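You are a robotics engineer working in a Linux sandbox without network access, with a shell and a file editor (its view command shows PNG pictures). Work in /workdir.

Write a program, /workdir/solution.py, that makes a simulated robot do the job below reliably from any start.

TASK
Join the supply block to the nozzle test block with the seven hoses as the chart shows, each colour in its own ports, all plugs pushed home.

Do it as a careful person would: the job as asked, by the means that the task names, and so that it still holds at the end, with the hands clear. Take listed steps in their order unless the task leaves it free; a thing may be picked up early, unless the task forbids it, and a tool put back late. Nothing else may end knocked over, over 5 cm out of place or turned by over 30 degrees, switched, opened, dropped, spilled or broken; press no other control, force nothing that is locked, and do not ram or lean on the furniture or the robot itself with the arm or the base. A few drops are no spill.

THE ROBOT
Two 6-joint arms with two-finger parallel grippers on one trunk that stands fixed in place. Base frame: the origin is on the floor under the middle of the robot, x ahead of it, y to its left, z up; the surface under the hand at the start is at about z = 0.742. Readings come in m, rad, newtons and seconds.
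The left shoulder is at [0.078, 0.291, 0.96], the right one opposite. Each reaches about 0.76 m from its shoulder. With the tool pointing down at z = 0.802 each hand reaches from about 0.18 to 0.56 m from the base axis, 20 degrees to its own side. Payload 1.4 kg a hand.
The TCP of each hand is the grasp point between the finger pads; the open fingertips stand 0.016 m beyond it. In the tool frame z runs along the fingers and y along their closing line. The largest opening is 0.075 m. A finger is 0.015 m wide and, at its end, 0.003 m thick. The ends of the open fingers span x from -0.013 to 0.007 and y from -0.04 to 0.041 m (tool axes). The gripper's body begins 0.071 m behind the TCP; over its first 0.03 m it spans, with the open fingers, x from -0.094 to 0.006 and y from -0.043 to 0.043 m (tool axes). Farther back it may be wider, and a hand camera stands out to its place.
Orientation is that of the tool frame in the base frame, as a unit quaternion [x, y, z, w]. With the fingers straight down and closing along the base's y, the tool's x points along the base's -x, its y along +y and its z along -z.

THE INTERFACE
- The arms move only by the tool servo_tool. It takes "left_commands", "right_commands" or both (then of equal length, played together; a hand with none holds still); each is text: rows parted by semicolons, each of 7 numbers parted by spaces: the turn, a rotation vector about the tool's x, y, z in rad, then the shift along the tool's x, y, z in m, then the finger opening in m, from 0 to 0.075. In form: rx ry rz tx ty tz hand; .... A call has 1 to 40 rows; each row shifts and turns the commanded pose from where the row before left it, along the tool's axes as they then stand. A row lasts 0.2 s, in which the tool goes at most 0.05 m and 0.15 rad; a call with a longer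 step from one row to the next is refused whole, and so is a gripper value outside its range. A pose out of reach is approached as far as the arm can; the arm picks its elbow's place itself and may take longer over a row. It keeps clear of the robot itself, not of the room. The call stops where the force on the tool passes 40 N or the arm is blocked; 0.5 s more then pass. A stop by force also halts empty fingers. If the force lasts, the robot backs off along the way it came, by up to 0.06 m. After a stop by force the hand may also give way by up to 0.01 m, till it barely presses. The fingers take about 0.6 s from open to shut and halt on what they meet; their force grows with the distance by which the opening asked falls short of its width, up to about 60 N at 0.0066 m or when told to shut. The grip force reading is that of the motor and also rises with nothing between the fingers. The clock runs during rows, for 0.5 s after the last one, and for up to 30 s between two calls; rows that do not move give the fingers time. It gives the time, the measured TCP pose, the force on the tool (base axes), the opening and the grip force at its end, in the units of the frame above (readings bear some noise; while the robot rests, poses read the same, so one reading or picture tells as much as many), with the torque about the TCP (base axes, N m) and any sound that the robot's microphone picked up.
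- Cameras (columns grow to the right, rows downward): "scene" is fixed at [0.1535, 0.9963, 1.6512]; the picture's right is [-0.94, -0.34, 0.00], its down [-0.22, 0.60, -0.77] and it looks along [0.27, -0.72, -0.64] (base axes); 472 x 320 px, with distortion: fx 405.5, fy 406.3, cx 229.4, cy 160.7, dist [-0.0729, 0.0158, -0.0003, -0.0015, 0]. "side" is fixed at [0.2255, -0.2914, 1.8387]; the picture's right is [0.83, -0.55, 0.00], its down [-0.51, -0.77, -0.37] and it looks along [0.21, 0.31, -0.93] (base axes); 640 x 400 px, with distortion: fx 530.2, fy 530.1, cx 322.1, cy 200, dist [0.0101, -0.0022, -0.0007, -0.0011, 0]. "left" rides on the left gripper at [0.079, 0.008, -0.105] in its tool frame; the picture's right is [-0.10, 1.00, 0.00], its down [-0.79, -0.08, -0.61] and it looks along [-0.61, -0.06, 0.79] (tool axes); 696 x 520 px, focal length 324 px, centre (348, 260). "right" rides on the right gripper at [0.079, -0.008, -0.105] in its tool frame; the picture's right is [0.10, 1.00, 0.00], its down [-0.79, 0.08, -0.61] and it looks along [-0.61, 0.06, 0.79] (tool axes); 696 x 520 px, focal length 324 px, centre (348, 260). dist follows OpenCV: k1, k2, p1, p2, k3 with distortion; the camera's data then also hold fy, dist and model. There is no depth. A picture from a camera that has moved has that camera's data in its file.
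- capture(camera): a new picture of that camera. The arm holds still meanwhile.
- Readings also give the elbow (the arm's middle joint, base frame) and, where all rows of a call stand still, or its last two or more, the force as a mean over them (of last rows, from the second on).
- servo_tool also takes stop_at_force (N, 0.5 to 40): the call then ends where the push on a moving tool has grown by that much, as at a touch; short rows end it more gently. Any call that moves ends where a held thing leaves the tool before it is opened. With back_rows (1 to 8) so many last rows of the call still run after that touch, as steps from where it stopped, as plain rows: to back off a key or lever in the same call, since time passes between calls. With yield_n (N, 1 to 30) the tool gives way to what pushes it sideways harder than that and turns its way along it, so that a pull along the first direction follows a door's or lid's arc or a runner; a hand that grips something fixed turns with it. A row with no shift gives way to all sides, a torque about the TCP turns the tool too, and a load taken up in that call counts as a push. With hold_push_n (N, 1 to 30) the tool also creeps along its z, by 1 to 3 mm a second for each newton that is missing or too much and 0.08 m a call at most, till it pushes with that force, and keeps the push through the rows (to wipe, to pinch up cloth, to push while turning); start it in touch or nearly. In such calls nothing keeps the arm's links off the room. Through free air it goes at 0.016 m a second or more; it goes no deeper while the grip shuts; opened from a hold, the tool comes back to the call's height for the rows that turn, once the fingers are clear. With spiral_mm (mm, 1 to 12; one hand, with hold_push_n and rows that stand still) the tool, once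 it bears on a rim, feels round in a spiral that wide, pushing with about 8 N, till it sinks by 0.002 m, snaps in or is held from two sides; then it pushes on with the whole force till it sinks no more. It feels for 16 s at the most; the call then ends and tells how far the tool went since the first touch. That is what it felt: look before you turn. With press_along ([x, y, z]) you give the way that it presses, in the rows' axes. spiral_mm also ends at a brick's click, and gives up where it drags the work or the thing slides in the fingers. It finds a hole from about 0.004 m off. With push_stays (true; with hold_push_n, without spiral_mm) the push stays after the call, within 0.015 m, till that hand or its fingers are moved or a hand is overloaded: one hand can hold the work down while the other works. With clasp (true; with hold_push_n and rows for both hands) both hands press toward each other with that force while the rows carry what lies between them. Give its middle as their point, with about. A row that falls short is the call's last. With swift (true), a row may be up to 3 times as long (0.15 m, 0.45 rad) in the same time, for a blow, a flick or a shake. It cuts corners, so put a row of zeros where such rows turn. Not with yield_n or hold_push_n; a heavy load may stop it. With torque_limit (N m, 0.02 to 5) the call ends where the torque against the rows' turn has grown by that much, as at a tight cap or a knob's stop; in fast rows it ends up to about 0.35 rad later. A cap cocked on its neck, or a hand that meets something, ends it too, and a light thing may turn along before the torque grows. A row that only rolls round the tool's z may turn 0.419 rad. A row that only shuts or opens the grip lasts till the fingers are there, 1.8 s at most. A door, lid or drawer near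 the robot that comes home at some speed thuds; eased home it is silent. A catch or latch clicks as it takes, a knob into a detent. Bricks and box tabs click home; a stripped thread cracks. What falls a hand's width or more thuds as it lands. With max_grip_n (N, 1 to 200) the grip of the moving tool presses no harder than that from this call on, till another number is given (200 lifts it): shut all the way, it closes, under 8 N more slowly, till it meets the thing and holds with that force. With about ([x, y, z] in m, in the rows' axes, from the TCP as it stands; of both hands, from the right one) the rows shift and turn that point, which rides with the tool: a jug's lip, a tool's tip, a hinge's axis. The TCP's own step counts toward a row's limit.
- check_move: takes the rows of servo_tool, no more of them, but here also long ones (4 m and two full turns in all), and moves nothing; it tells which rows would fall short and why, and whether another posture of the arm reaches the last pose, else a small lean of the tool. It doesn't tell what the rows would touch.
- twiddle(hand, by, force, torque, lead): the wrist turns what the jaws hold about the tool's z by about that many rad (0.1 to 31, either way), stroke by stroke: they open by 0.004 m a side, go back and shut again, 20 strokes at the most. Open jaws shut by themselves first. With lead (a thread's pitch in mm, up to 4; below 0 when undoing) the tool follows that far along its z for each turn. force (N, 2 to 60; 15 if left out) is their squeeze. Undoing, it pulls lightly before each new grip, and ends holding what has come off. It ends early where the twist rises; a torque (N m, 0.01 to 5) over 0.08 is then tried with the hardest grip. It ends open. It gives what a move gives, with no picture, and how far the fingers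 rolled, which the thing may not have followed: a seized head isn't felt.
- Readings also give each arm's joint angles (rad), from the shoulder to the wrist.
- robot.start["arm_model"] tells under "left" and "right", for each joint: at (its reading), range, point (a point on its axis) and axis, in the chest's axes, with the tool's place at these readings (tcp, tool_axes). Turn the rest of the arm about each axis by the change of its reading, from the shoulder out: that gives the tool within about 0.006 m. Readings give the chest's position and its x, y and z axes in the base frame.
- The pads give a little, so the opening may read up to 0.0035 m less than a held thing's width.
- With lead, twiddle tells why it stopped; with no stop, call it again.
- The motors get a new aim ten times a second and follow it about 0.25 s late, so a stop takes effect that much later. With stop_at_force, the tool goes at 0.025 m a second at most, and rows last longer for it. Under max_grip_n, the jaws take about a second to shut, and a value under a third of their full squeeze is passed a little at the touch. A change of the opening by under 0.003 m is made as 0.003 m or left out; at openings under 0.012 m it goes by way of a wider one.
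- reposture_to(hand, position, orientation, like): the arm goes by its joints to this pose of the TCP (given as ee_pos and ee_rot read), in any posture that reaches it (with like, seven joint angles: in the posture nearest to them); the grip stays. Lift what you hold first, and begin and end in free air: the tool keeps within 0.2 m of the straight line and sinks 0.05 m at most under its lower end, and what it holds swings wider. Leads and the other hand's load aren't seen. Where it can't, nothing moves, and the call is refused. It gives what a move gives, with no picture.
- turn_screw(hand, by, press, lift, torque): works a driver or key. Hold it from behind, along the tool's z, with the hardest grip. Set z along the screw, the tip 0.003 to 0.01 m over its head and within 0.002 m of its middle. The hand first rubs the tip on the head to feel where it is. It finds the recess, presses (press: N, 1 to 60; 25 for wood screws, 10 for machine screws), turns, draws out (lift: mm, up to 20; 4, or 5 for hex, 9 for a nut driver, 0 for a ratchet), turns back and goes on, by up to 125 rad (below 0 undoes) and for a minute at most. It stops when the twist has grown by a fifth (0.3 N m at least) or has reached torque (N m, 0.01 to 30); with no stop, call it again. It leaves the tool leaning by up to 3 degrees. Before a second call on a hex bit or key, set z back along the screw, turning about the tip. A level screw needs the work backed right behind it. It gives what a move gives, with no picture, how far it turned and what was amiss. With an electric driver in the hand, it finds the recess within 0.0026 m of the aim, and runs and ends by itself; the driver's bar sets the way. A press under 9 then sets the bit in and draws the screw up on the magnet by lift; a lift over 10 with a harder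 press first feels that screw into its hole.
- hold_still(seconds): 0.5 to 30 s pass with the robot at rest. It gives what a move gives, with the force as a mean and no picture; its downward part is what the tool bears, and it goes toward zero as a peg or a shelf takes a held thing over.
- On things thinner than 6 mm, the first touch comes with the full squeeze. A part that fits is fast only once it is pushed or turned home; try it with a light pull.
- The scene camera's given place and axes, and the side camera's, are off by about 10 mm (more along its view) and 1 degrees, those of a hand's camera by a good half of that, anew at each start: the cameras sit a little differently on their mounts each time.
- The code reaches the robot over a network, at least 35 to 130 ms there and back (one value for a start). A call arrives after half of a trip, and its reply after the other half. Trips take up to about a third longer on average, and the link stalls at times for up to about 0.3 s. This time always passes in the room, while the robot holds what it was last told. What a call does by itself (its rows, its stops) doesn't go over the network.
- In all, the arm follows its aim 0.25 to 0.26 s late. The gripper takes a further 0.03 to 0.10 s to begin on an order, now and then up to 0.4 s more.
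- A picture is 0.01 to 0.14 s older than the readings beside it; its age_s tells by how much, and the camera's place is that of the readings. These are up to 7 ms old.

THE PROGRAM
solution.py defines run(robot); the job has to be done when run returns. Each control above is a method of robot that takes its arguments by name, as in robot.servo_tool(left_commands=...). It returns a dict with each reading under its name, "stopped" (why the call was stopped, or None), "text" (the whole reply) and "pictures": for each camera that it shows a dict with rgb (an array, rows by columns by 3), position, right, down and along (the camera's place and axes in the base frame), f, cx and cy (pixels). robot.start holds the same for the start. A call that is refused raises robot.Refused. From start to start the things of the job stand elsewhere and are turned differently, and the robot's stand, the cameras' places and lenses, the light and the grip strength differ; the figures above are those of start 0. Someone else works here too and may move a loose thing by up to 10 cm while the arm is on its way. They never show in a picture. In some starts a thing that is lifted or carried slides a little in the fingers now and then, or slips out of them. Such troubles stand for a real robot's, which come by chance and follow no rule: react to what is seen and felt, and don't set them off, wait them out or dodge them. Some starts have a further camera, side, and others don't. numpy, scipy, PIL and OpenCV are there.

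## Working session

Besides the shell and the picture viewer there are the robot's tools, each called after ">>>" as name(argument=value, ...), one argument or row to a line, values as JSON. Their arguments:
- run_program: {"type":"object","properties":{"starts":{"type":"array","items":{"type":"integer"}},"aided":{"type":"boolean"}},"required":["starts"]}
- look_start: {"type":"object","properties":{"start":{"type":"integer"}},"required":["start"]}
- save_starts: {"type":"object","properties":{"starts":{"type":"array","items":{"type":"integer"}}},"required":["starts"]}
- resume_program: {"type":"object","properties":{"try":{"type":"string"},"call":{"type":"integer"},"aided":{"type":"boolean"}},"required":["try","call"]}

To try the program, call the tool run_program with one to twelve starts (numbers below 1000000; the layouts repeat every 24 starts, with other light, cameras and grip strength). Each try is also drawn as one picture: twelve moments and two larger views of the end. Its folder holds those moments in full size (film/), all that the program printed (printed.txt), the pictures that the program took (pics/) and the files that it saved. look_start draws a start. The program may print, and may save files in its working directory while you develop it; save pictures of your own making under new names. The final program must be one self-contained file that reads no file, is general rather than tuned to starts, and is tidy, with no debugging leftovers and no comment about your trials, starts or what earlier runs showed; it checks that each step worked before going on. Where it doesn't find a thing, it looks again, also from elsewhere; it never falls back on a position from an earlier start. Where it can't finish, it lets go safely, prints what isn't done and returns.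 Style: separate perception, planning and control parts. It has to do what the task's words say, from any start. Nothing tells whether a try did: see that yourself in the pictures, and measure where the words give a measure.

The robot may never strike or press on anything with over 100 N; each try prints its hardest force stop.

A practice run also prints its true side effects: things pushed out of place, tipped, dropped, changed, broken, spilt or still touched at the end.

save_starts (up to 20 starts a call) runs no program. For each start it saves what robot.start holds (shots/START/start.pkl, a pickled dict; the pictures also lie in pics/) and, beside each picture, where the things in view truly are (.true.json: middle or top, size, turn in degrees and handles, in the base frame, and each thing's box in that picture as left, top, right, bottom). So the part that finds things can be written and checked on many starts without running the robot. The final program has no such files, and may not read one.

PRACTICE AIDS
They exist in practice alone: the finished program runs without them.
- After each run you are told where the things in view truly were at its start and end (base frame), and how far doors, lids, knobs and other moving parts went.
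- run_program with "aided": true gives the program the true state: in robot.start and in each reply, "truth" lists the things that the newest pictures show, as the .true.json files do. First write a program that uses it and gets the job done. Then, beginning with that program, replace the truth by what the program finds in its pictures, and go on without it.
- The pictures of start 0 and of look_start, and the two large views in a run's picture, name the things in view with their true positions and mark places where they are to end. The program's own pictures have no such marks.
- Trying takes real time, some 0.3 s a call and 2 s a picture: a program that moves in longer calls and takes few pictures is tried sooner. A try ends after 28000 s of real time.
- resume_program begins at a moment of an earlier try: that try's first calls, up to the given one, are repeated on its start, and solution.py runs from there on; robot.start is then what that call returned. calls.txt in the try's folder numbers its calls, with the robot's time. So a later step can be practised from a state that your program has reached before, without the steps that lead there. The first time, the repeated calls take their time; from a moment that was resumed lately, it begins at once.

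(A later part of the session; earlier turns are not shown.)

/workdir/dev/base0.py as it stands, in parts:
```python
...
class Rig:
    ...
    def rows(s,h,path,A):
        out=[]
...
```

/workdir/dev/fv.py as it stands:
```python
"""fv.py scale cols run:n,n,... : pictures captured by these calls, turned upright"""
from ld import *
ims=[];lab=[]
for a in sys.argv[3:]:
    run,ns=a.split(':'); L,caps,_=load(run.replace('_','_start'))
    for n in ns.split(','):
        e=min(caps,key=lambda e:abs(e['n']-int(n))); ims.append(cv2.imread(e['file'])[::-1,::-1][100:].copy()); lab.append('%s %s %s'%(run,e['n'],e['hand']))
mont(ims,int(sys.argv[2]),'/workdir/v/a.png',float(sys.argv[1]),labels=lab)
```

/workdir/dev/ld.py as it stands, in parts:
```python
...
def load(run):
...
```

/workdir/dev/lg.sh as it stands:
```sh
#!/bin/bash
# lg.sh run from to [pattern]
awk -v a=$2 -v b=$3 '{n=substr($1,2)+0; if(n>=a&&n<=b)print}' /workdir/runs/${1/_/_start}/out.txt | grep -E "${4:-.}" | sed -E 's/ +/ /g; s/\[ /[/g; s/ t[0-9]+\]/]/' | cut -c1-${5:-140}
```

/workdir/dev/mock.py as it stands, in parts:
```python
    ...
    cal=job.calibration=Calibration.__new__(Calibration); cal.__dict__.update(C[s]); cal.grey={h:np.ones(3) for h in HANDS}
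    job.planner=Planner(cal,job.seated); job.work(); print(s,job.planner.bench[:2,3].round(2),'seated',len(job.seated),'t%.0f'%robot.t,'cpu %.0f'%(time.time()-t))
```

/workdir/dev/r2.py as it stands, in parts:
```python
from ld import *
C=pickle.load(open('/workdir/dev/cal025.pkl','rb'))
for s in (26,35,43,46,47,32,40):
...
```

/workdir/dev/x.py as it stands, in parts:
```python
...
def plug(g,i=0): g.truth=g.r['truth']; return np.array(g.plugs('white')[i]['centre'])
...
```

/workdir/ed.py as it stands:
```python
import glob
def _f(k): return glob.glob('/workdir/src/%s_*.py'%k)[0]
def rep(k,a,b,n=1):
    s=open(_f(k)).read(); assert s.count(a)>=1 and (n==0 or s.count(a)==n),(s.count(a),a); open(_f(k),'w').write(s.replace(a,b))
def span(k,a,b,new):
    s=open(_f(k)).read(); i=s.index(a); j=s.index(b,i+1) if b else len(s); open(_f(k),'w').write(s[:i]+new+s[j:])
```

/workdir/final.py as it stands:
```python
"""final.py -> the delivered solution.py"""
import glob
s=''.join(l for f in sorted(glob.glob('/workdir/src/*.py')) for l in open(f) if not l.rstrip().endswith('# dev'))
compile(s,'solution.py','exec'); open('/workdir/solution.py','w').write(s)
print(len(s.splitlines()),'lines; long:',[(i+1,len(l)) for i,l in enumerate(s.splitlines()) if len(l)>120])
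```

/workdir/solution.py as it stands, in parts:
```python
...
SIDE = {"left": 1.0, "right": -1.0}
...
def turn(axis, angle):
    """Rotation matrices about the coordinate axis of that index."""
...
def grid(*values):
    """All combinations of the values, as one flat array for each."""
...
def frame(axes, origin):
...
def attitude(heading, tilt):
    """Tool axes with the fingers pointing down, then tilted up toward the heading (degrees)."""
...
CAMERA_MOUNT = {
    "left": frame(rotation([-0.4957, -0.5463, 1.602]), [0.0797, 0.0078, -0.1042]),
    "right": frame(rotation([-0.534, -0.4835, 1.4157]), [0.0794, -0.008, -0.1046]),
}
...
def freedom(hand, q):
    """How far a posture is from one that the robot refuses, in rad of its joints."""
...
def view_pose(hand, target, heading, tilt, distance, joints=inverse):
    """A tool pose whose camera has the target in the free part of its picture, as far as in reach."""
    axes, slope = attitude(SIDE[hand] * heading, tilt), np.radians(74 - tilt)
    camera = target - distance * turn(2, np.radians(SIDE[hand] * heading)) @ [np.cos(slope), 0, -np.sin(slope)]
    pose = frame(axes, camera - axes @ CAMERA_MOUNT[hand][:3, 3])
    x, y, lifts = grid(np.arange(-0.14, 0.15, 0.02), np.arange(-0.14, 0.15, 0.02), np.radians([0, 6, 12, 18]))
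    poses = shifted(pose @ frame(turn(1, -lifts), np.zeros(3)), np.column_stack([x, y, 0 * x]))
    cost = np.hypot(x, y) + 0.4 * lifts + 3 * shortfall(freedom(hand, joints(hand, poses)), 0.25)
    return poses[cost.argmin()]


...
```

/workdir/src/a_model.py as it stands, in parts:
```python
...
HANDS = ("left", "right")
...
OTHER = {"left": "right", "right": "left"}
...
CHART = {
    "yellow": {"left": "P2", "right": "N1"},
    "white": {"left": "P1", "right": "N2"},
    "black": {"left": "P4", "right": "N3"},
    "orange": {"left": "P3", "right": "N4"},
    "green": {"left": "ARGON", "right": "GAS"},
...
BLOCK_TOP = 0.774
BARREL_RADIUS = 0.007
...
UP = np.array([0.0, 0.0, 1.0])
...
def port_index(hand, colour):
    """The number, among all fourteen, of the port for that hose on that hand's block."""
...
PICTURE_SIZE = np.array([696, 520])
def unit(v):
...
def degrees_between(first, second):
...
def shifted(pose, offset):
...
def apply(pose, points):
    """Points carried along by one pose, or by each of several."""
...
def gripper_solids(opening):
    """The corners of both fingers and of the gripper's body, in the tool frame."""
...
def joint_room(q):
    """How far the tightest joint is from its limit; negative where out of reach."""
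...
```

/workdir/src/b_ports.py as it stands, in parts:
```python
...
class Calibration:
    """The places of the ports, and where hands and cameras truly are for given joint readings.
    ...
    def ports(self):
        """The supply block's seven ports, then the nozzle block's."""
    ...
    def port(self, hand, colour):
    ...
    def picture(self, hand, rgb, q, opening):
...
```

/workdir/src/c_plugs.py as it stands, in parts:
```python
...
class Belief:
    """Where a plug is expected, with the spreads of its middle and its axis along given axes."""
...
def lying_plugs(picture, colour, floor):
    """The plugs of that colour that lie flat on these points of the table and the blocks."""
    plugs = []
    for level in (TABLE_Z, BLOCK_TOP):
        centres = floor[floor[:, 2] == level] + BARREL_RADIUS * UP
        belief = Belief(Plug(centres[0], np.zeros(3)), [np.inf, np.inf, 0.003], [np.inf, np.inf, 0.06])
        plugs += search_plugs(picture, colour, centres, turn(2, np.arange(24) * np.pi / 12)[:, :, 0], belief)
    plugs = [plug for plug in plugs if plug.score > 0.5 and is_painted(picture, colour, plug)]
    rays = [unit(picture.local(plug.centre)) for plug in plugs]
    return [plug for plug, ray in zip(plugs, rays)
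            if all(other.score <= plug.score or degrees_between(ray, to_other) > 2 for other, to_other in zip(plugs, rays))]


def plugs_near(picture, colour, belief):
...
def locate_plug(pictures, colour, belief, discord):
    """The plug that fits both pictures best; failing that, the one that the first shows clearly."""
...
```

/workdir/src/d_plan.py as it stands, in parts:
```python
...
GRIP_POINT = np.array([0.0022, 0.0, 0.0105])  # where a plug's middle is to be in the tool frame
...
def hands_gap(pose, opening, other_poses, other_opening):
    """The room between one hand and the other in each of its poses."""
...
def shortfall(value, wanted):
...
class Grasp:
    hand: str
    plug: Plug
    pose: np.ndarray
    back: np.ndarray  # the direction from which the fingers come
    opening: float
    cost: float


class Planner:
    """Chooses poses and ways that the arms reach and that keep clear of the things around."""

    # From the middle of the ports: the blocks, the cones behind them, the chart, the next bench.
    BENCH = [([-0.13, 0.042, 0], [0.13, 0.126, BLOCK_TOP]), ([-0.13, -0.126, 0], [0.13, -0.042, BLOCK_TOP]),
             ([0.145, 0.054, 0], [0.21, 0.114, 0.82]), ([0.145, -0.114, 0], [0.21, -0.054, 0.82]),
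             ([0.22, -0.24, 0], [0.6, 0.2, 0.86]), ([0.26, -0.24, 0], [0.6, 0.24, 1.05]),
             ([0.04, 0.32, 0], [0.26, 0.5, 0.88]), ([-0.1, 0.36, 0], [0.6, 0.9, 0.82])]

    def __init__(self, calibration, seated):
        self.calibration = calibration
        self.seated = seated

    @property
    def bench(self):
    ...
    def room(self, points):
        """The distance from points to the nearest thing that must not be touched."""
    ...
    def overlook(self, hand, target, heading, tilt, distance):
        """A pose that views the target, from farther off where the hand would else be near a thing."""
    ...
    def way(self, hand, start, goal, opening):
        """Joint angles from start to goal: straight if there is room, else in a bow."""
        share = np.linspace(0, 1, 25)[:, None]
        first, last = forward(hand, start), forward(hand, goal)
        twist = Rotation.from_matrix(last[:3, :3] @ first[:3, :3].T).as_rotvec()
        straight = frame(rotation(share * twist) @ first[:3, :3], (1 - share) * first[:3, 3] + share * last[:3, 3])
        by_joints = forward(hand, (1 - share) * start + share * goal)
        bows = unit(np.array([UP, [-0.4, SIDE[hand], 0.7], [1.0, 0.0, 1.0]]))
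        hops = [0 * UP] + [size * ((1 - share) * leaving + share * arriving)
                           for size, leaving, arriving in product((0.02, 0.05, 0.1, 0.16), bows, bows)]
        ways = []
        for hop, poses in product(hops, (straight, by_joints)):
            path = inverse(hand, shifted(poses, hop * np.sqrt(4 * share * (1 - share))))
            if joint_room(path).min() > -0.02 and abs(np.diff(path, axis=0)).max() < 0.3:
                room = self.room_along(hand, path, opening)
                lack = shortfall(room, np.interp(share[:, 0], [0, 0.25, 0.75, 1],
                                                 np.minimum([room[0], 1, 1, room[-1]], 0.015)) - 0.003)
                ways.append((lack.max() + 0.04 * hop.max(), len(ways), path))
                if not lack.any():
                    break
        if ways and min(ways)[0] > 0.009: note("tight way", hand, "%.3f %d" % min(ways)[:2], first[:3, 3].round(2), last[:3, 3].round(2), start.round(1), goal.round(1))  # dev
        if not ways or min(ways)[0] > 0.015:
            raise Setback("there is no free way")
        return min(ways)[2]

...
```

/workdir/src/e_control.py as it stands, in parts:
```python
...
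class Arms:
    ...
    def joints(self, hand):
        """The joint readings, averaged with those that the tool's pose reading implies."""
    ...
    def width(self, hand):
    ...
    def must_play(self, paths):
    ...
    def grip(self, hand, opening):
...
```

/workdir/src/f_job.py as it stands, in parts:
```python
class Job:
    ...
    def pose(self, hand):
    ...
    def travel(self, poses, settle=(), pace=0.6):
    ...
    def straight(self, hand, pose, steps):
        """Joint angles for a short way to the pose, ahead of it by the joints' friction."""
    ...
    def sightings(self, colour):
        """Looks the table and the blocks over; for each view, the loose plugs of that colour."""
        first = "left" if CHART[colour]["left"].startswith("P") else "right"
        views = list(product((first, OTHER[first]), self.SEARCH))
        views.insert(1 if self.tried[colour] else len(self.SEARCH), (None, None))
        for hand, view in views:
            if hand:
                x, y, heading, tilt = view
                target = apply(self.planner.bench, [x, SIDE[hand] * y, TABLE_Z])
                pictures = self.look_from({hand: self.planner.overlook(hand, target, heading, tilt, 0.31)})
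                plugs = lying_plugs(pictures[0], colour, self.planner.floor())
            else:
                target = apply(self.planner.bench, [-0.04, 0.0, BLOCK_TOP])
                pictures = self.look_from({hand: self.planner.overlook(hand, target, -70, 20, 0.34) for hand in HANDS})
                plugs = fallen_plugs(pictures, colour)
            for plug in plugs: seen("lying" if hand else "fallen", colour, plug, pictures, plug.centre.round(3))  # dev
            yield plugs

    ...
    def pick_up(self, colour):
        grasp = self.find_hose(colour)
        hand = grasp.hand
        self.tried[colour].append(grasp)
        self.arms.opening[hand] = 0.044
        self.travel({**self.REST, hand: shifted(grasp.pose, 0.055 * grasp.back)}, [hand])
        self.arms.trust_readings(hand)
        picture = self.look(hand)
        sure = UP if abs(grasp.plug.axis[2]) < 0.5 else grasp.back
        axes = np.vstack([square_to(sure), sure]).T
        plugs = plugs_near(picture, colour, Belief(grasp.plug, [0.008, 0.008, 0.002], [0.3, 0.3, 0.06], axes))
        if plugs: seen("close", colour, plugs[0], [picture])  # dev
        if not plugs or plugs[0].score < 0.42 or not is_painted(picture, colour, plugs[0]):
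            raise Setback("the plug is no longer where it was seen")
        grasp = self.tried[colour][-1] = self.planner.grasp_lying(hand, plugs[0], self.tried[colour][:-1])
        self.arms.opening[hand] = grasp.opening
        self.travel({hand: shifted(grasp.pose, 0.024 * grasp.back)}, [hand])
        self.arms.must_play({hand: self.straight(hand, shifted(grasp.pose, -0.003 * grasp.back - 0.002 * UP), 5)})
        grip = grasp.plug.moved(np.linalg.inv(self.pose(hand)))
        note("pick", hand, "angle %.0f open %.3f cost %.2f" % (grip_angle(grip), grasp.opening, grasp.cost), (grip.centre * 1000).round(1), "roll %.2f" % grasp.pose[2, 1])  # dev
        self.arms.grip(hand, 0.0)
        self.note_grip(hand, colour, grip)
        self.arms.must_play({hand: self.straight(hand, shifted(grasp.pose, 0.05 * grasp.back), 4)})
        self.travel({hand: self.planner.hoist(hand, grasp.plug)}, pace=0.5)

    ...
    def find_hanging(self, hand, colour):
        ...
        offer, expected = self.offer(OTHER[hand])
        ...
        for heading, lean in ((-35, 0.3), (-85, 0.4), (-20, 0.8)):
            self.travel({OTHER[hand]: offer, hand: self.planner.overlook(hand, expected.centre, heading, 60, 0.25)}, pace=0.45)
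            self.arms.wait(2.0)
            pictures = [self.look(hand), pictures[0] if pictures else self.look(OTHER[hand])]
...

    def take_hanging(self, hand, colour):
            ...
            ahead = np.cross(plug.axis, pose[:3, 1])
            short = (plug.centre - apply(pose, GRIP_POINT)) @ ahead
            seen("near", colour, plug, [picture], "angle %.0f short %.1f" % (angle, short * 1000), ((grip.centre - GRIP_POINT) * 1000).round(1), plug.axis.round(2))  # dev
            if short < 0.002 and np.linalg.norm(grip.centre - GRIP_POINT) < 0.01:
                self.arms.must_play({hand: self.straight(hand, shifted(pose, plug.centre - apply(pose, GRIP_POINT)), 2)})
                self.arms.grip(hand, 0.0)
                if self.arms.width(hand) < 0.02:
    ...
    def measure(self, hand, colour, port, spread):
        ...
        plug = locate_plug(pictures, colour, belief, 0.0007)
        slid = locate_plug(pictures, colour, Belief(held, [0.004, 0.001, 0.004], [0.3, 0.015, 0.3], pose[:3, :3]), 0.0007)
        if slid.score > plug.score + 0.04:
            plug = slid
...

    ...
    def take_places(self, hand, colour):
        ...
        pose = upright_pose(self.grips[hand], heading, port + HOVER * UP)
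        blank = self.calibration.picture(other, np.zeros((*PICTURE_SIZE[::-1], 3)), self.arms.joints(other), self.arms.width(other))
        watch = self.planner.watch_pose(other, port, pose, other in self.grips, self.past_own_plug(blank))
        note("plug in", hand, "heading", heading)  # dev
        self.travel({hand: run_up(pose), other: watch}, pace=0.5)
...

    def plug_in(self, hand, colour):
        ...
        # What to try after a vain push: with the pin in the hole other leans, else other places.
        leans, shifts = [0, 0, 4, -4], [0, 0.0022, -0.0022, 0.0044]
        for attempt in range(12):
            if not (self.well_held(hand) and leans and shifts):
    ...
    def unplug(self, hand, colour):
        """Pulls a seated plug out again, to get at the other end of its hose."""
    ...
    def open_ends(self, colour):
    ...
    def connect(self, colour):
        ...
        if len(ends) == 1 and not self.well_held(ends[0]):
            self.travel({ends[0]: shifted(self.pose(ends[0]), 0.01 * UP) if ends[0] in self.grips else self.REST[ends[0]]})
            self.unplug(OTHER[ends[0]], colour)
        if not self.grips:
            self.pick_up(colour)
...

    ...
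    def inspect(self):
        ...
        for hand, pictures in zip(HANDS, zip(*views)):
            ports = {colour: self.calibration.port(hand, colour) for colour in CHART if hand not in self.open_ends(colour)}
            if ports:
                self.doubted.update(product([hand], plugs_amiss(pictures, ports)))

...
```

```bash
cd /workdir; export OMP_NUM_THREADS=1; for a in "035_85 285 322" "036_131 215 256" "036_95 318 360" "036_101 372 405"; do echo "== $a"; bash dev/lg.sh $a 'port|nudge|stroke|plug in|!!' 175 | sed -E 's/marks \[[0-9, ]*\] //; s/; the commanded.*one//' | tail -22; done
```

```text
== 035_85 285 322
[286] plug in right heading 82.5
[290] port green 0.44 tip [0.9 2.6 16.5] lean [0.2 -2.2] grip 58.5 [-1.1 0.4 17.9] 
[290] nudge [0. 0. 0.] aim 58.5 0 0
[294] port green 0.48 tip [0.9 1.3 0.6] lean [0.6 -1. ] grip 59.7 [-1.2 0.4 18.1] 
[295] nudge [-0.7 -1. 0. ] aim 59.2 0 0
[299] port green 0.49 tip [-0.5 1.1 0.9] lean [-0.4 -0.4] grip 59.6 [-1.4 0.3 18.3] 
[300] stroke [-2.5, -2.5, 7.5] 
[301] nudge [-0.5 -1.3 0. ] aim 60.5 0 0.0022
[305] port green 0.51 tip [0.6 3.1 0.7] lean [-0.2 0.6] grip 59.9 [-1.7 0.4 18.7] 
[306] stroke [2.6, -2.2, 5.2] 
[307] nudge [-0.6 -1.6 0. ] aim 61.0 0 -0.0022
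[311] port green 0.52 tip [-0.7 -1. 0.7] lean [0.1 1. ] grip 59.9 [-1.9 0.4 18.9] 
[312] stroke [-2.4, -0.3, 5.1] 
[313] nudge [-0.5 -2. 0. ] aim 61.4 0 0.0044
[317] port green 0.51 tip [0. 4.5 0.9] lean [-1.1 0.3] grip 61.1 [-1.9 0.3 18.8] 
[318] !! {'heard': 'snap'}
[318] stroke [-0.1, 2.4, -0.6] 
== 036_131 215 256
[217] port black 0.46 tip [0. -0. -2.] lean [0.1 0.6] grip 55.8 [1.7 -0.4 9.7] T[360 107 794] tilt 1 d[-17.1 -3.2 -1. ]
[218] !! {'heard': 'snap'}
[218] stroke [2.9, -3.1, -0.2] T[360 107 787] tilt 1 d[-17.1 -3.2 6. ]
[221] plug in right heading 87.5
[225] port black 0.46 tip [1.2 0.8 14.3] lean [0.2 2. ] grip 58.7 [-0.9 0.5 13.1] T[397 -21 811] tilt 1 d[-17.7 1. -1.7]
[225] nudge [0. 0. 0.] aim 58.7 0 0
[229] port black 0.50 tip [-1. -1.5 0.2] lean [0.3 0.8] grip 57.8 [0.2 0.4 11.7] T[395 -21 796] tilt 1 d[-18. -0.9 -0.8]
[230] nudge [0.8 1.2 0. ] aim 58.1 0 0
[234] port black 0.49 tip [0.4 -0.6 0.2] lean [0.2 2.2] grip 55.9 [-0.4 0.4 12.5] T[396 -21 796] tilt 1 d[-17.6 -0.5 -0.8]
[235] stroke [2.0, -0.8, 5.9] T[396 -21 796] tilt 1 d[-17.6 -0.5 -0.8]
[236] nudge [0.7 1.4 0. ] aim 56.0 0 0.0022
[240] port black 0.49 tip [0.6 1.8 -0.1] lean [0.1 0.1] grip 55.7 [-0.7 0.4 12.9] T[397 -19 796] tilt 4 d[-18.4 0.6 -1.1]
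[241] stroke [-0.3, -0.5, 4.0] T[396 -18 796] tilt 4 d[-17.4 -0.4 -1.1]
[242] nudge [0.6 1.5 0. ] aim 55.6 0 -0.0022
[246] port black 0.51 tip [0.1 -0.8 0.1] lean [0.8 -0.4] grip 55.7 [-0.7 0.4 12.7] T[396 -21 796] tilt 4 d[-18.1 0.3 -0.9]
[247] stroke [1.9, 0.8, 2.0] T[396 -22 796] tilt 4 d[-18.1 1.3 -0.9]
[248] nudge [0.5 1.1 0. ] aim 57.2 0 0.0044
[252] port black 0.47 tip [-0.2 3.5 -1.6] lean [0. 1.] grip 55.8 [0.1 0.5 12. ] T[396 -16 795] tilt 3 d[-18.1 -1. -1.6]
[253] !! {'heard': 'snap'}
[253] stroke [1.2, 6.2, -5.4] T[396 -16 787] tilt 4 d[-18.1 -1. 6.4]
== 036_95 318 360
[321] port black 0.42 tip [-0.1 0.3 -2.3] lean [0.4 0.5] grip 54.7 [2.3 -0.3 7.7] T[410 57 794] tilt 1 d[-5.5 4.1 -1.3]
[322] !! {'heard': 'snap'}
[322] stroke [0.4, -2.7, 0.9] T[410 57 787] tilt 1 d[-5.5 4.1 5.7]
[325] plug in right heading 87.5
[329] port black 0.49 tip [1.5 -1.2 11.9] lean [0.4 1.9] grip 61.6 [1. 0.4 11.2] T[447 -74 808] tilt 3 d[-4.6 9.2 -1.1]
[329] nudge [0. 0. 0.] aim 61.7 0 0
[333] port black 0.49 tip [0.2 2.3 -0.2] lean [0.3 4. ] grip 57.3 [0.8 0.4 11.9] T[446 -72 796] tilt 1 d[-4.8 9.9 -1.2]
[334] nudge [-0.2 -1.8 0. ] aim 58.8 0 0
[338] port black 0.48 tip [-1.1 0.5 -0.8] lean [-0.1 1.5] grip 57.3 [0.7 0.4 12.2] T[445 -73 796] tilt 1 d[-4.9 10. -1.8]
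[339] stroke [-2.1, -1.2, 4.4] T[446 -73 796] tilt 1 d[-5.9 10. -1.8]
[340] nudge [0.1 -2. 0. ] aim 58.2 0 0.0022
[344] port black 0.47 tip [0.7 3.6 -0.4] lean [-0.9 0.2] grip 57.9 [0.1 0.4 13.2] T[447 -70 796] tilt 2 d[-4.8 10.6 -1.4]
[345] stroke [-0.4, -0.6, 4.8] T[447 -70 796] tilt 2 d[-4.8 10.6 -1.4]
[346] nudge [-0. -2.4 0. ] aim 59.5 0 -0.0022
[350] port black 0.48 tip [0. -1.9 -0.1] lean [0.7 0.2] grip 59.1 [0.6 0.4 12.1] T[446 -74 796] tilt 1 d[-5.1 9.1 -1.1]
[351] stroke [2.2, -0.9, 3.6] T[446 -74 796] tilt 0 d[-5.1 9.1 -1.1]
[352] nudge [-0.1 -2.5 0. ] aim 59.7 0 0.0044
[356] port black 0.48 tip [0.3 5.7 -1.8] lean [0.3 0.6] grip 58.9 [0.7 0.4 11.9] T[446 -67 795] tilt 0 d[-4.7 9.6 -1.8]
[357] !! stopped in row 6 (right hand): the force on the tool passed its limit at 40 N (the readings are from after the stop) {'hea
[357] stroke [0.7, 0.6, 1.7] T[446 -66 787] tilt 2 d[-4.7 8.6 6.2]
== 036_101 372 405
[381] plug in left heading -87.5
[385] port blue 0.64 tip [-1.3 -0.9 17.7] lean [0.7 1.3] grip 55.7 [0.9 -0.2 11.9] T[423 6 815] tilt 2 d[-3.2 -0.7 -2.3]
[385] nudge [0. 0. 0.] aim 55.8 0 0
[389] port blue 0.65 tip [1.5 -1.2 -1. ] lean [-0.1 1. ] grip 57.0 [1.1 -0.3 11.7] T[426 6 796] tilt 3 d[-3.2 -0.9 -2. ]
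[390] stroke [-0.2, 1.3, 3.7] T[426 6 796] tilt 4 d[-3.2 -0.9 -2. ]
[391] nudge [-0.6 0.5 0. ] aim 57.7 0 0.0022
[395] port blue 0.62 tip [-0.3 -1.8 -0.9] lean [1.1 -0.3] grip 57.2 [1.3 -0.3 11.3] T[423 5 796] tilt 5 d[-2.4 -0. -1.9]
[396] stroke [1.5, 0.1, 2.0] T[423 5 796] tilt 5 d[-2.4 -0. -1.9]
[397] nudge [-0.5 0.3 0. ] aim 57.0 0 -0.0022
[401] port blue 0.63 tip [0. 1.7 -3.3] lean [0. -0.2] grip 56.6 [1.3 -0.2 11.3] T[424 9 794] tilt 4 d[-2.7 -0.6 -2.3]
[402] !! {'heard': 'snap'}
[402] stroke [0.0, -0.9, 0.6] T[424 8 787] tilt 3 d[-2.7 0.4 4.7]
[405] plug in right heading 87.5
```

```bash
cd /workdir; export OMP_NUM_THREADS=1; cat dev/pc.py dev/ev.py; python3 dev/fv.py 0.7 3 036_131:229 036_95:333 035_85:294 036_131:228 036_95:332 035_85:293
```

```text
"""pc.py run:n,n ... big crops of sightings, raw and marked"""
from ev import *
ims=[]
for a in sys.argv[1:]:
    run,ns=a.split(':'); ns=list(map(int,ns.split(',')))
    for v,pics,cal in events(run.replace('_','_start')):
        if v['n'] in ns:
            for p in pics():
                x=Plug(**v['plug']); ims.append(crop(p,x,'%s %d %s %.2f'%(run,v['n'],p.hand[0],x.score),260,.036))
mont(ims,4,'/workdir/v/a.png')
"""ev.py pattern kinds [from to] : crops of the logged sightings"""
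from ld import *
def events(run):
    L,caps,_=load(run); EV=pickle.load(open('/workdir/runs/%s/ev.pkl'%run,'rb'))
    sn=[e for e in L if e['kind']=='snap']
    if not sn: return
    cal=Calibration.__new__(Calibration); cal.__dict__.update(sn[0]['state']['cal'])
    for v in EV:
        def pics(v=v):
            ps=[]
            for k,c in zip(v['pics'],v['cams']):
                e=caps[k]; p=cal.picture(e['hand'],rgb(e),e['q'],e['opening']); p.camera=c; p.e=e; ps.append(p)
            return ps
        yield v,pics,cal
def runs(pat): return sorted(os.path.basename(d) for p in pat.split(',') for d in glob.glob('/workdir/runs/'+p))
if __name__=='__main__':
    ims=[]; lo,hi=(map(int,sys.argv[3:5]) if len(sys.argv)>3 else (0,1e9))
    for run in runs(sys.argv[1]):
        for v,pics,cal in events(run):
            if v['kind'] in sys.argv[2] and lo<=v['n']<=hi:
                for p in pics(): ims.append(crop(p,Plug(**v['plug']),'%s %d %s %.2f'%(run[9:],v['n'],v['kind'][:4],v['plug']['score'])))
    print(len(ims)); mont(ims[:70],10,'/workdir/v/a.png')
```

View /workdir/v/a.png

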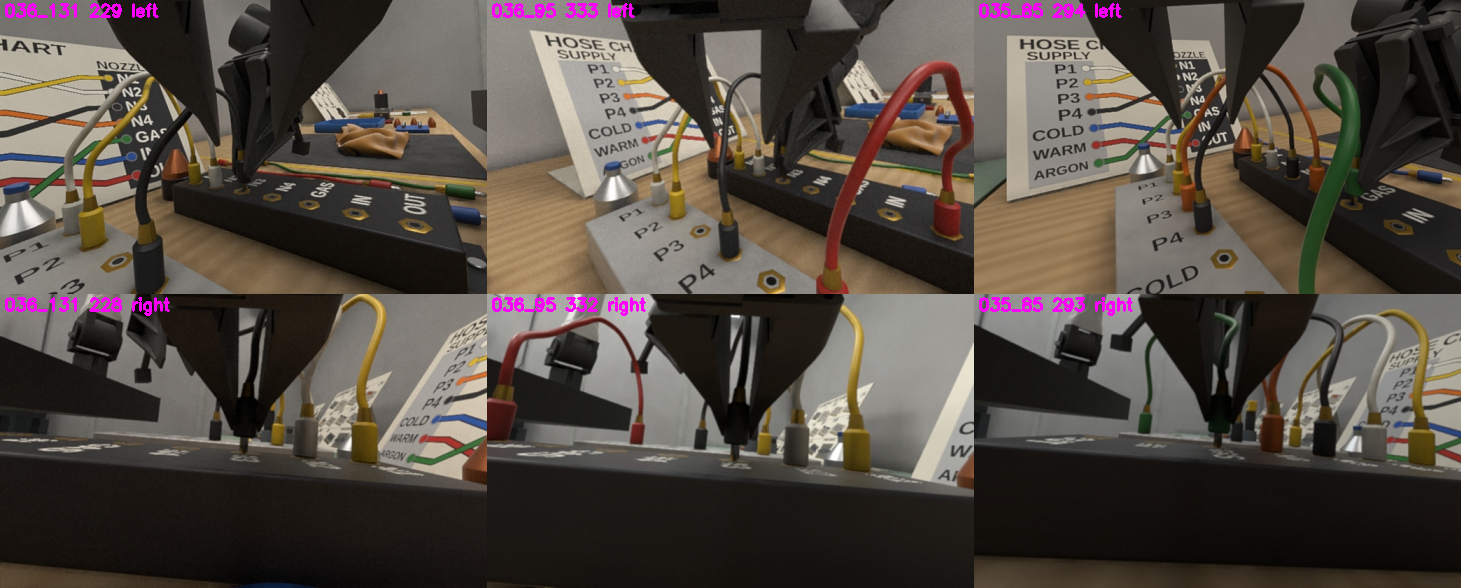

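```bash
cd /workdir; export OMP_NUM_THREADS=1; python3 dev/pc.py 036_131:225,234 036_95:329,338 035_85:290,299
```

```text
(no output)
```

View /workdir/v/a.png

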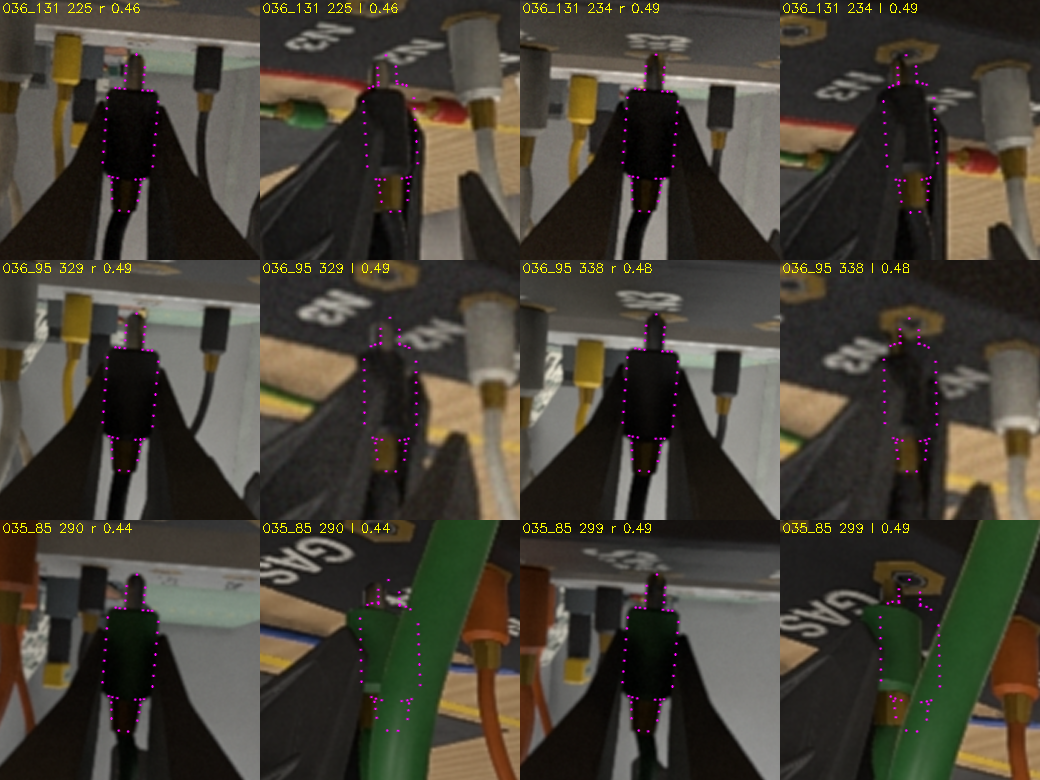

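```bash
cd /workdir; export OMP_NUM_THREADS=1; cp -r src src_036; python3 - <<'E'
from ed import *
rep('d','''    opening: float
    cost: float

''','''    opening: float
    cost: float

    @property
    def sunk(self):
        """The pose a little deeper, in which a fingertip just bears on what the plug lies on."""
        lowest = apply(self.pose, np.vstack(gripper_solids(self.opening)))[:, 2].min()
        spare = np.clip(lowest - self.plug.centre[2] + BARREL_RADIUS + 0.003, 0.0, 0.005)
        return shifted(self.pose, -spare * unit(self.back + UP))

''')
rep('f','self.straight(hand, shifted(grasp.pose, -0.003 * grasp.back - 0.002 * UP), 5)','self.straight(hand, grasp.sunk, 7)')
rep('d','''    # From the middle of the ports: the blocks, the cones behind them, the chart, the next bench.
    BENCH = [([-0.13, 0.042, 0], [0.13, 0.126, BLOCK_TOP]), ([-0.13, -0.126, 0], [0.13, -0.042, BLOCK_TOP]),
''','''    # From the middle of the ports: the blocks, their feet, the cones behind them, the chart, the next bench.
    BENCH = [([-0.13, 0.042, 0], [0.13, 0.126, BLOCK_TOP]), ([-0.13, -0.126, 0], [0.13, -0.042, BLOCK_TOP]),
             ([-0.147, 0.053, 0], [0.147, 0.115, 0.745]), ([-0.147, -0.115, 0], [0.147, -0.053, 0.745]),
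''')
rep('d','''                                                 np.minimum([room[0], 1, 1, room[-1]], 0.015)) - 0.003)
''','''                                                 np.minimum([room[0], 1, 1, room[-1]], 0.015)) - 0.003)
                lack += 0.06 * shortfall(joint_room(path), min(0.08, *joint_room(path[[0, -1]])))
''')
rep('f','[0, 0.0022, -0.0022, 0.0044]\n        for attempt in range(12):','[0, 0.0022, -0.0022, 0.0044, -0.0044, 0.0066]\n        for attempt in range(14):')
E
cat > dev/r4.py <<'E'
from ld import *
C=pickle.load(open('/workdir/dev/cal025.pkl','rb'))
for s in (26,35,43,46,47,32,40,30):
    cal=Calibration.__new__(Calibration); cal.__dict__.update(C[s]); P=Planner(cal,{port_index(h,c):c for h in HANDS for c in list(CHART)[:5]}); o=[]
    t=apply(P.bench,[-.04,0,BLOCK_TOP])
    for h,ti,d in ((-70,20,.34),(-70,28,.34),(-70,32,.32),(-75,30,.33)):
        p={k:P.overlook(k,t,h,ti,d) for k in HANDS}; o.append(hands_gap(p['left'],.075,p['right'],.075))
    for h in (-100,-70):
        p={k:P.overlook(k,cal.ports[7*HANDS.index(k)+3]+.02*UP,h,48,.22) for k in HANDS}; o.append(hands_gap(p['left'],.075,p['right'],.075))
    print(s,np.array(o).round(3))
E
python3 dev/r4.py; grep -h 'fallen' runs/036*/out.txt | cut -c1-150 | head -30
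```

```text
26 [0.002 0.074 0.082 0.092 0.213 0.233]
35 [0.002 0.074 0.082 0.092 0.259 0.233]
43 [0.002 0.074 0.082 0.092 0.259 0.233]
46 [0.002 0.074 0.082 0.092 0.227 0.233]
47 [0.002 0.074 0.082 0.092 0.259 0.233]
32 [0.002 0.074 0.082 0.092 0.259 0.233]
40 [0.002 0.074 0.082 0.092 0.224 0.233]
30 [0.002 0.074 0.082 0.092 0.259 0.233]
[294 t524] fallen green 0.53 [ 0.374 -0.125  0.784] 
[294 t524] fallen green 0.49 [ 0.373 -0.122  0.787] 
[82 t121] fallen blue 0.67 [ 0.199 -0.194  0.747] T[ 200 -193  747] tilt 90 d[-1.5 -1.3 -0. ]
[82 t121] fallen blue 0.67 [ 0.199 -0.194  0.747] T[ 200 -193  747] tilt 90 d[-1.5 -1.3 -0. ]
[82 t121] fallen blue 0.56 [ 0.495 -0.165  0.747] T[ 496 -163  747] tilt 90 d[-1.5 -2.2  0.5]
[82 t121] fallen blue 0.56 [ 0.494 -0.165  0.747] T[ 496 -163  747] tilt 90 d[-1.5 -2.2  0.5]
[440 t819] fallen red 0.53 [0.399 0.126 0.831] 
```

```bash
cd /workdir; export OMP_NUM_THREADS=1; python3 - <<'E'
from ed import *
rep('f','target, -70, 20, 0.34)','target, -70, 28, 0.34)')
rep('c','''    return [plug for plug, ray in zip(plugs, rays)
            if all(other.score <= plug.score or degrees_between(ray, to_other) > 2 for other, to_other in zip(plugs, rays))]
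''','''    return [plug for plug, ray in zip(plugs, rays)
            if all(other.score <= plug.score or degrees_between(ray, to_other) > 2
                   for other, to_other in zip(plugs, rays))]
''')
rep('f','''            self.travel({OTHER[hand]: offer, hand: self.planner.overlook(hand, expected.centre, heading, 60, 0.25)}, pace=0.45)
''','''            view = self.planner.overlook(hand, expected.centre, heading, 60, 0.25)
            self.travel({OTHER[hand]: offer, hand: view}, pace=0.45)
''')
rep('f','''            short = (plug.centre - apply(pose, GRIP_POINT)) @ ahead
''','''            offset = plug.centre - apply(pose, GRIP_POINT)
            short = offset @ ahead
''')
rep('f','''            if short < 0.002 and np.linalg.norm(grip.centre - GRIP_POINT) < 0.01:
                self.arms.must_play({hand: self.straight(hand, shifted(pose, plug.centre - apply(pose, GRIP_POINT)), 2)})
''','''            if short < 0.002 and np.linalg.norm(offset) < 0.01:
                self.arms.must_play({hand: self.straight(hand, shifted(pose, offset), 2)})
''')
rep('f','''        slid = locate_plug(pictures, colour, Belief(held, [0.004, 0.001, 0.004], [0.3, 0.015, 0.3], pose[:3, :3]), 0.0007)
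''','''        loosely = Belief(held, [0.004, 0.001, 0.004], [0.3, 0.015, 0.3], pose[:3, :3])
        slid = locate_plug(pictures, colour, loosely, 0.0007)
''')
rep('f','''        blank = self.calibration.picture(other, np.zeros((*PICTURE_SIZE[::-1], 3)), self.arms.joints(other), self.arms.width(other))
''','''        blank = self.calibration.picture(other, np.zeros((*PICTURE_SIZE[::-1], 3)),
                                         self.arms.joints(other), self.arms.width(other))
''')
rep('f','''            self.travel({ends[0]: shifted(self.pose(ends[0]), 0.01 * UP) if ends[0] in self.grips else self.REST[ends[0]]})
            self.unplug(OTHER[ends[0]], colour)
''','''            hand = ends[0]
            self.travel({hand: shifted(self.pose(hand), 0.01 * UP) if hand in self.grips else self.REST[hand]})
            self.unplug(OTHER[hand], colour)
''')
rep('f','''            ports = {colour: self.calibration.port(hand, colour) for colour in CHART if hand not in self.open_ends(colour)}
''','''            ports = {colour: self.calibration.port(hand, colour)
                     for colour in CHART if hand not in self.open_ends(colour)}
''')
s=open('dev/mock.py').read()
s=s.replace("    job.planner=Planner(cal,job.seated);","    if 'AT' in __import__('os').environ: cal.rows=cal.rows+np.append(eval(__import__('os').environ['AT'])[k]-cal.rows[:,:2].mean(0),0)\n    job.planner=Planner(cal,job.seated);")
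open('dev/mock.py','w').write(s)
E
(AT='[(.31,-.05),(.51,-.05),(.41,-.205),(.41,.095),(.36,.095)]' timeout 540 python3 -u dev/mock.py 43,43,43,43,43 0 > /tmp/a 2>&1 &  AT='[(.46,-.205),(.46,.145),(.36,-.205),(.51,-.155),(.51,.095)]' timeout 540 python3 -u dev/mock.py 47,47,47,47,47 0 > /tmp/b 2>&1; wait); cat /tmp/a /tmp/b | cut -c1-150 | uniq -f2 | head -70
```

```text
43 [ 0.31 -0.05] seated 14 t504 cpu 60
43 [ 0.51 -0.05] seated 14 t637 cpu 63
t500 inspect LIMITt of reachinspect:471 look_from:116 travel:40
Setback: a pose is out of reach.
t505 setback LIMITt of reachinspect:471 look_from:116 travel:40
Setback: a pose is out of reach.
t509 inspect LIMITt of reachinspect:471 look_from:116 travel:40
Setback: a pose is out of reach.
t514 setback LIMITt of reachinspect:471 look_from:116 travel:40
Setback: a pose is out of reach.
t519 inspect LIMITt of reachinspect:471 look_from:116 travel:40
Setback: a pose is out of reach.
t523 setback LIMITt of reachinspect:471 look_from:116 travel:40
Setback: a pose is out of reach.
43 [ 0.41 -0.2 ] seated 14 t531 cpu 62
43 [0.41 0.1 ] seated 14 t509 cpu 67
43 [0.36 0.1 ] seated 14 t512 cpu 59
t560 inspect LIMITt of reachinspect:471 look_from:116 travel:40
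Setback: a pose is out of reach.
t564 setback LIMITt of reachinspect:471 look_from:116 travel:40
Setback: a pose is out of reach.
t569 inspect LIMITt of reachinspect:471 look_from:116 travel:40
Setback: a pose is out of reach.
t574 setback LIMITt of reachinspect:471 look_from:116 travel:40
Setback: a pose is out of reach.
t578 inspect LIMITt of reachinspect:471 look_from:116 travel:40
Setback: a pose is out of reach.
t583 setback LIMITt of reachinspect:471 look_from:116 travel:40
Setback: a pose is out of reach.
47 [ 0.46 -0.2 ] seated 14 t591 cpu 61
47 [0.46 0.14] seated 14 t510 cpu 57
t397 held blue watch cost 3.23 0.08 -0.09 0.16 90.0 52
t467 held red watch cost 2.84 0.06 -0.09 0.16 90.0 52
t502 inspect LIMITt of reachinspect:471 look_from:116 travel:40
Setback: a pose is out of reach.
t507 setback LIMITt of reachinspect:471 look_from:116 travel:40
Setback: a pose is out of reach.
t512 inspect LIMITt of reachinspect:471 look_from:116 travel:40
Setback: a pose is out of reach.
t516 setback LIMITt of reachinspect:471 look_from:116 travel:40
Setback: a pose is out of reach.
t521 inspect LIMITt of reachinspect:471 look_from:116 travel:40
Setback: a pose is out of reach.
t525 setback LIMITt of reachinspect:471 look_from:116 travel:40
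Setback: a pose is out of reach.
47 [ 0.36 -0.2 ] seated 14 t534 cpu 59
47 [ 0.51 -0.16] seated 14 t642 cpu 68
47 [0.51 0.1 ] seated 14 t636 cpu 68
```

```bash
cd /workdir; export OMP_NUM_THREADS=1; python3 - <<'E'
from ed import *
span('d','''    axes, slope = attitude(SIDE[hand] * heading, tilt), np.radians(74 - tilt)''',None,'''    shifts = np.arange(-0.14, 0.15, 0.02)
    x, y, lifts, swerves = grid(shifts, shifts, np.radians([0, 6, 12, 18]), [0, 20])
    headings, slope = SIDE[hand] * (heading + swerves), np.radians(74 - tilt)
    axes = attitude(headings, tilt)
    cameras = target - distance * turn(2, np.radians(headings)) @ [np.cos(slope), 0, -np.sin(slope)]
    poses = frame(axes @ turn(1, -lifts), cameras - axes @ CAMERA_MOUNT[hand][:3, 3] + np.column_stack([x, y, 0 * x]))
    cost = np.hypot(x, y) + 0.4 * lifts + 0.006 * swerves + 3 * shortfall(freedom(hand, joints(hand, poses)), 0.25)
    return poses[cost.argmin()]


# ======================================================================================
# The job, step by step
# ======================================================================================

''')
E
(AT='[(.41,-.205),(.36,-.205),(.36,-.155)]' timeout 540 python3 -u dev/mock.py 43,47,26 0 > /tmp/a 2>&1 &  timeout 540 python3 -u dev/mock.py 35,46,32 0.1 > /tmp/b 2>&1; wait); cat /tmp/a /tmp/b | grep -v '^Setback' | cut -c1-150 | uniq -f2 | head -40; python3 final.py; python3 - <<'E'
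import ast,re
src=open('/workdir/solution.py').read(); t=ast.parse(src)
names=[n.name for n in ast.walk(t) if isinstance(n,(ast.FunctionDef,ast.ClassDef))]+[x.id for n in ast.walk(t) if isinstance(n,ast.Assign) for tg in n.targets for x in ast.walk(tg) if isinstance(x,ast.Name) and x.id.isupper()]+[a.asname or a.name for n in ast.walk(t) if isinstance(n,(ast.Import,ast.ImportFrom)) for a in n.names]
print('unused',[n for n in set(names) if len(re.findall(r'\b%s\b'%n,src))<2])
for f in ast.walk(t):
    if isinstance(f,ast.FunctionDef):
        st={x.id for x in ast.walk(f) if isinstance(x,ast.Name) and isinstance(x.ctx,ast.Store)}|{a.arg for a in f.args.args}; ld={x.id for x in ast.walk(f) if isinstance(x,ast.Name) and isinstance(x.ctx,ast.Load)}
        if st-ld-{'_','self'}: print(f.name,st-ld-{'_'})
import builtins,symtable
def walk(s):
    yield s
    for c in s.get_children(): yield from walk(c)
top=symtable.symtable(src,'s','exec'); defined={x.get_name() for x in top.get_symbols() if x.is_assigned() or x.is_imported()}|set(dir(builtins))
print('undefined',{x.get_name() for s in walk(top) for x in s.get_symbols() if x.is_global() and x.get_name() not in defined})
E
grep -nE 'note\(|seen\(|keep\(|snapshot|truth|dev' solution.py | head
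```

```text
43 [ 0.41 -0.2 ] seated 14 t509 cpu 63
t397 held blue watch cost 3.23 0.08 -0.09 0.16 90.0 52
t467 held red watch cost 2.84 0.06 -0.09 0.16 90.0 52
47 [ 0.36 -0.2 ] seated 14 t512 cpu 69
26 [ 0.36 -0.16] seated 14 t519 cpu 59
t388 hose green best cost 2.51 right
t617 held red watch cost 2.34 0.06 0.17 0.06 -110.0 31
t649 held yellow watch cost 4.21 -0.08 -0.11 0.1 50.0 45
t688 held orange watch cost 4.53 -0.02 -0.15 0.06 20.0 38
35 [0.34 0.04] seated 14 t750 cpu 74
t116 setback best cost 2.17 left
t495 hose green best cost 2.75 right
t734 setback best cost 3.42 right
t772 setback best cost 3.82 right
t897 held orange watch cost 4.72 -0.04 -0.11 0.1 30.0 45
t961 held orange watch cost 4.30 -0.02 0.11 0.06 0.0 31
t1186 setback best cost 30.42 right
t1198 setback best cost 2.35 right
46 [ 0.41 -0.11] seated 14 t1334 cpu 136
t178 hose white best cost 104.14 left
t545 hose blue best cost 103.19 right
t703 held yellow watch cost 3.94 -0.08 -0.13 0.08 40.0 38
t730 held white watch cost 3.90 -0.04 0.15 0.08 -20.0 38
t758 held black watch cost 3.53 -0.1 -0.09 0.1 60.0 45
32 [0.45 0.04] seated 14 t794 cpu 75
1730 lines; long: []
unused []
undefined set()
573:    def seen(points):
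577:        uv = seen(points)
580:    uv = seen(OUTLINE)
581:    du, dv = np.moveaxis(seen(OUTLINE + OUTLINE_TANGENTS) - uv, -1, 0)
```

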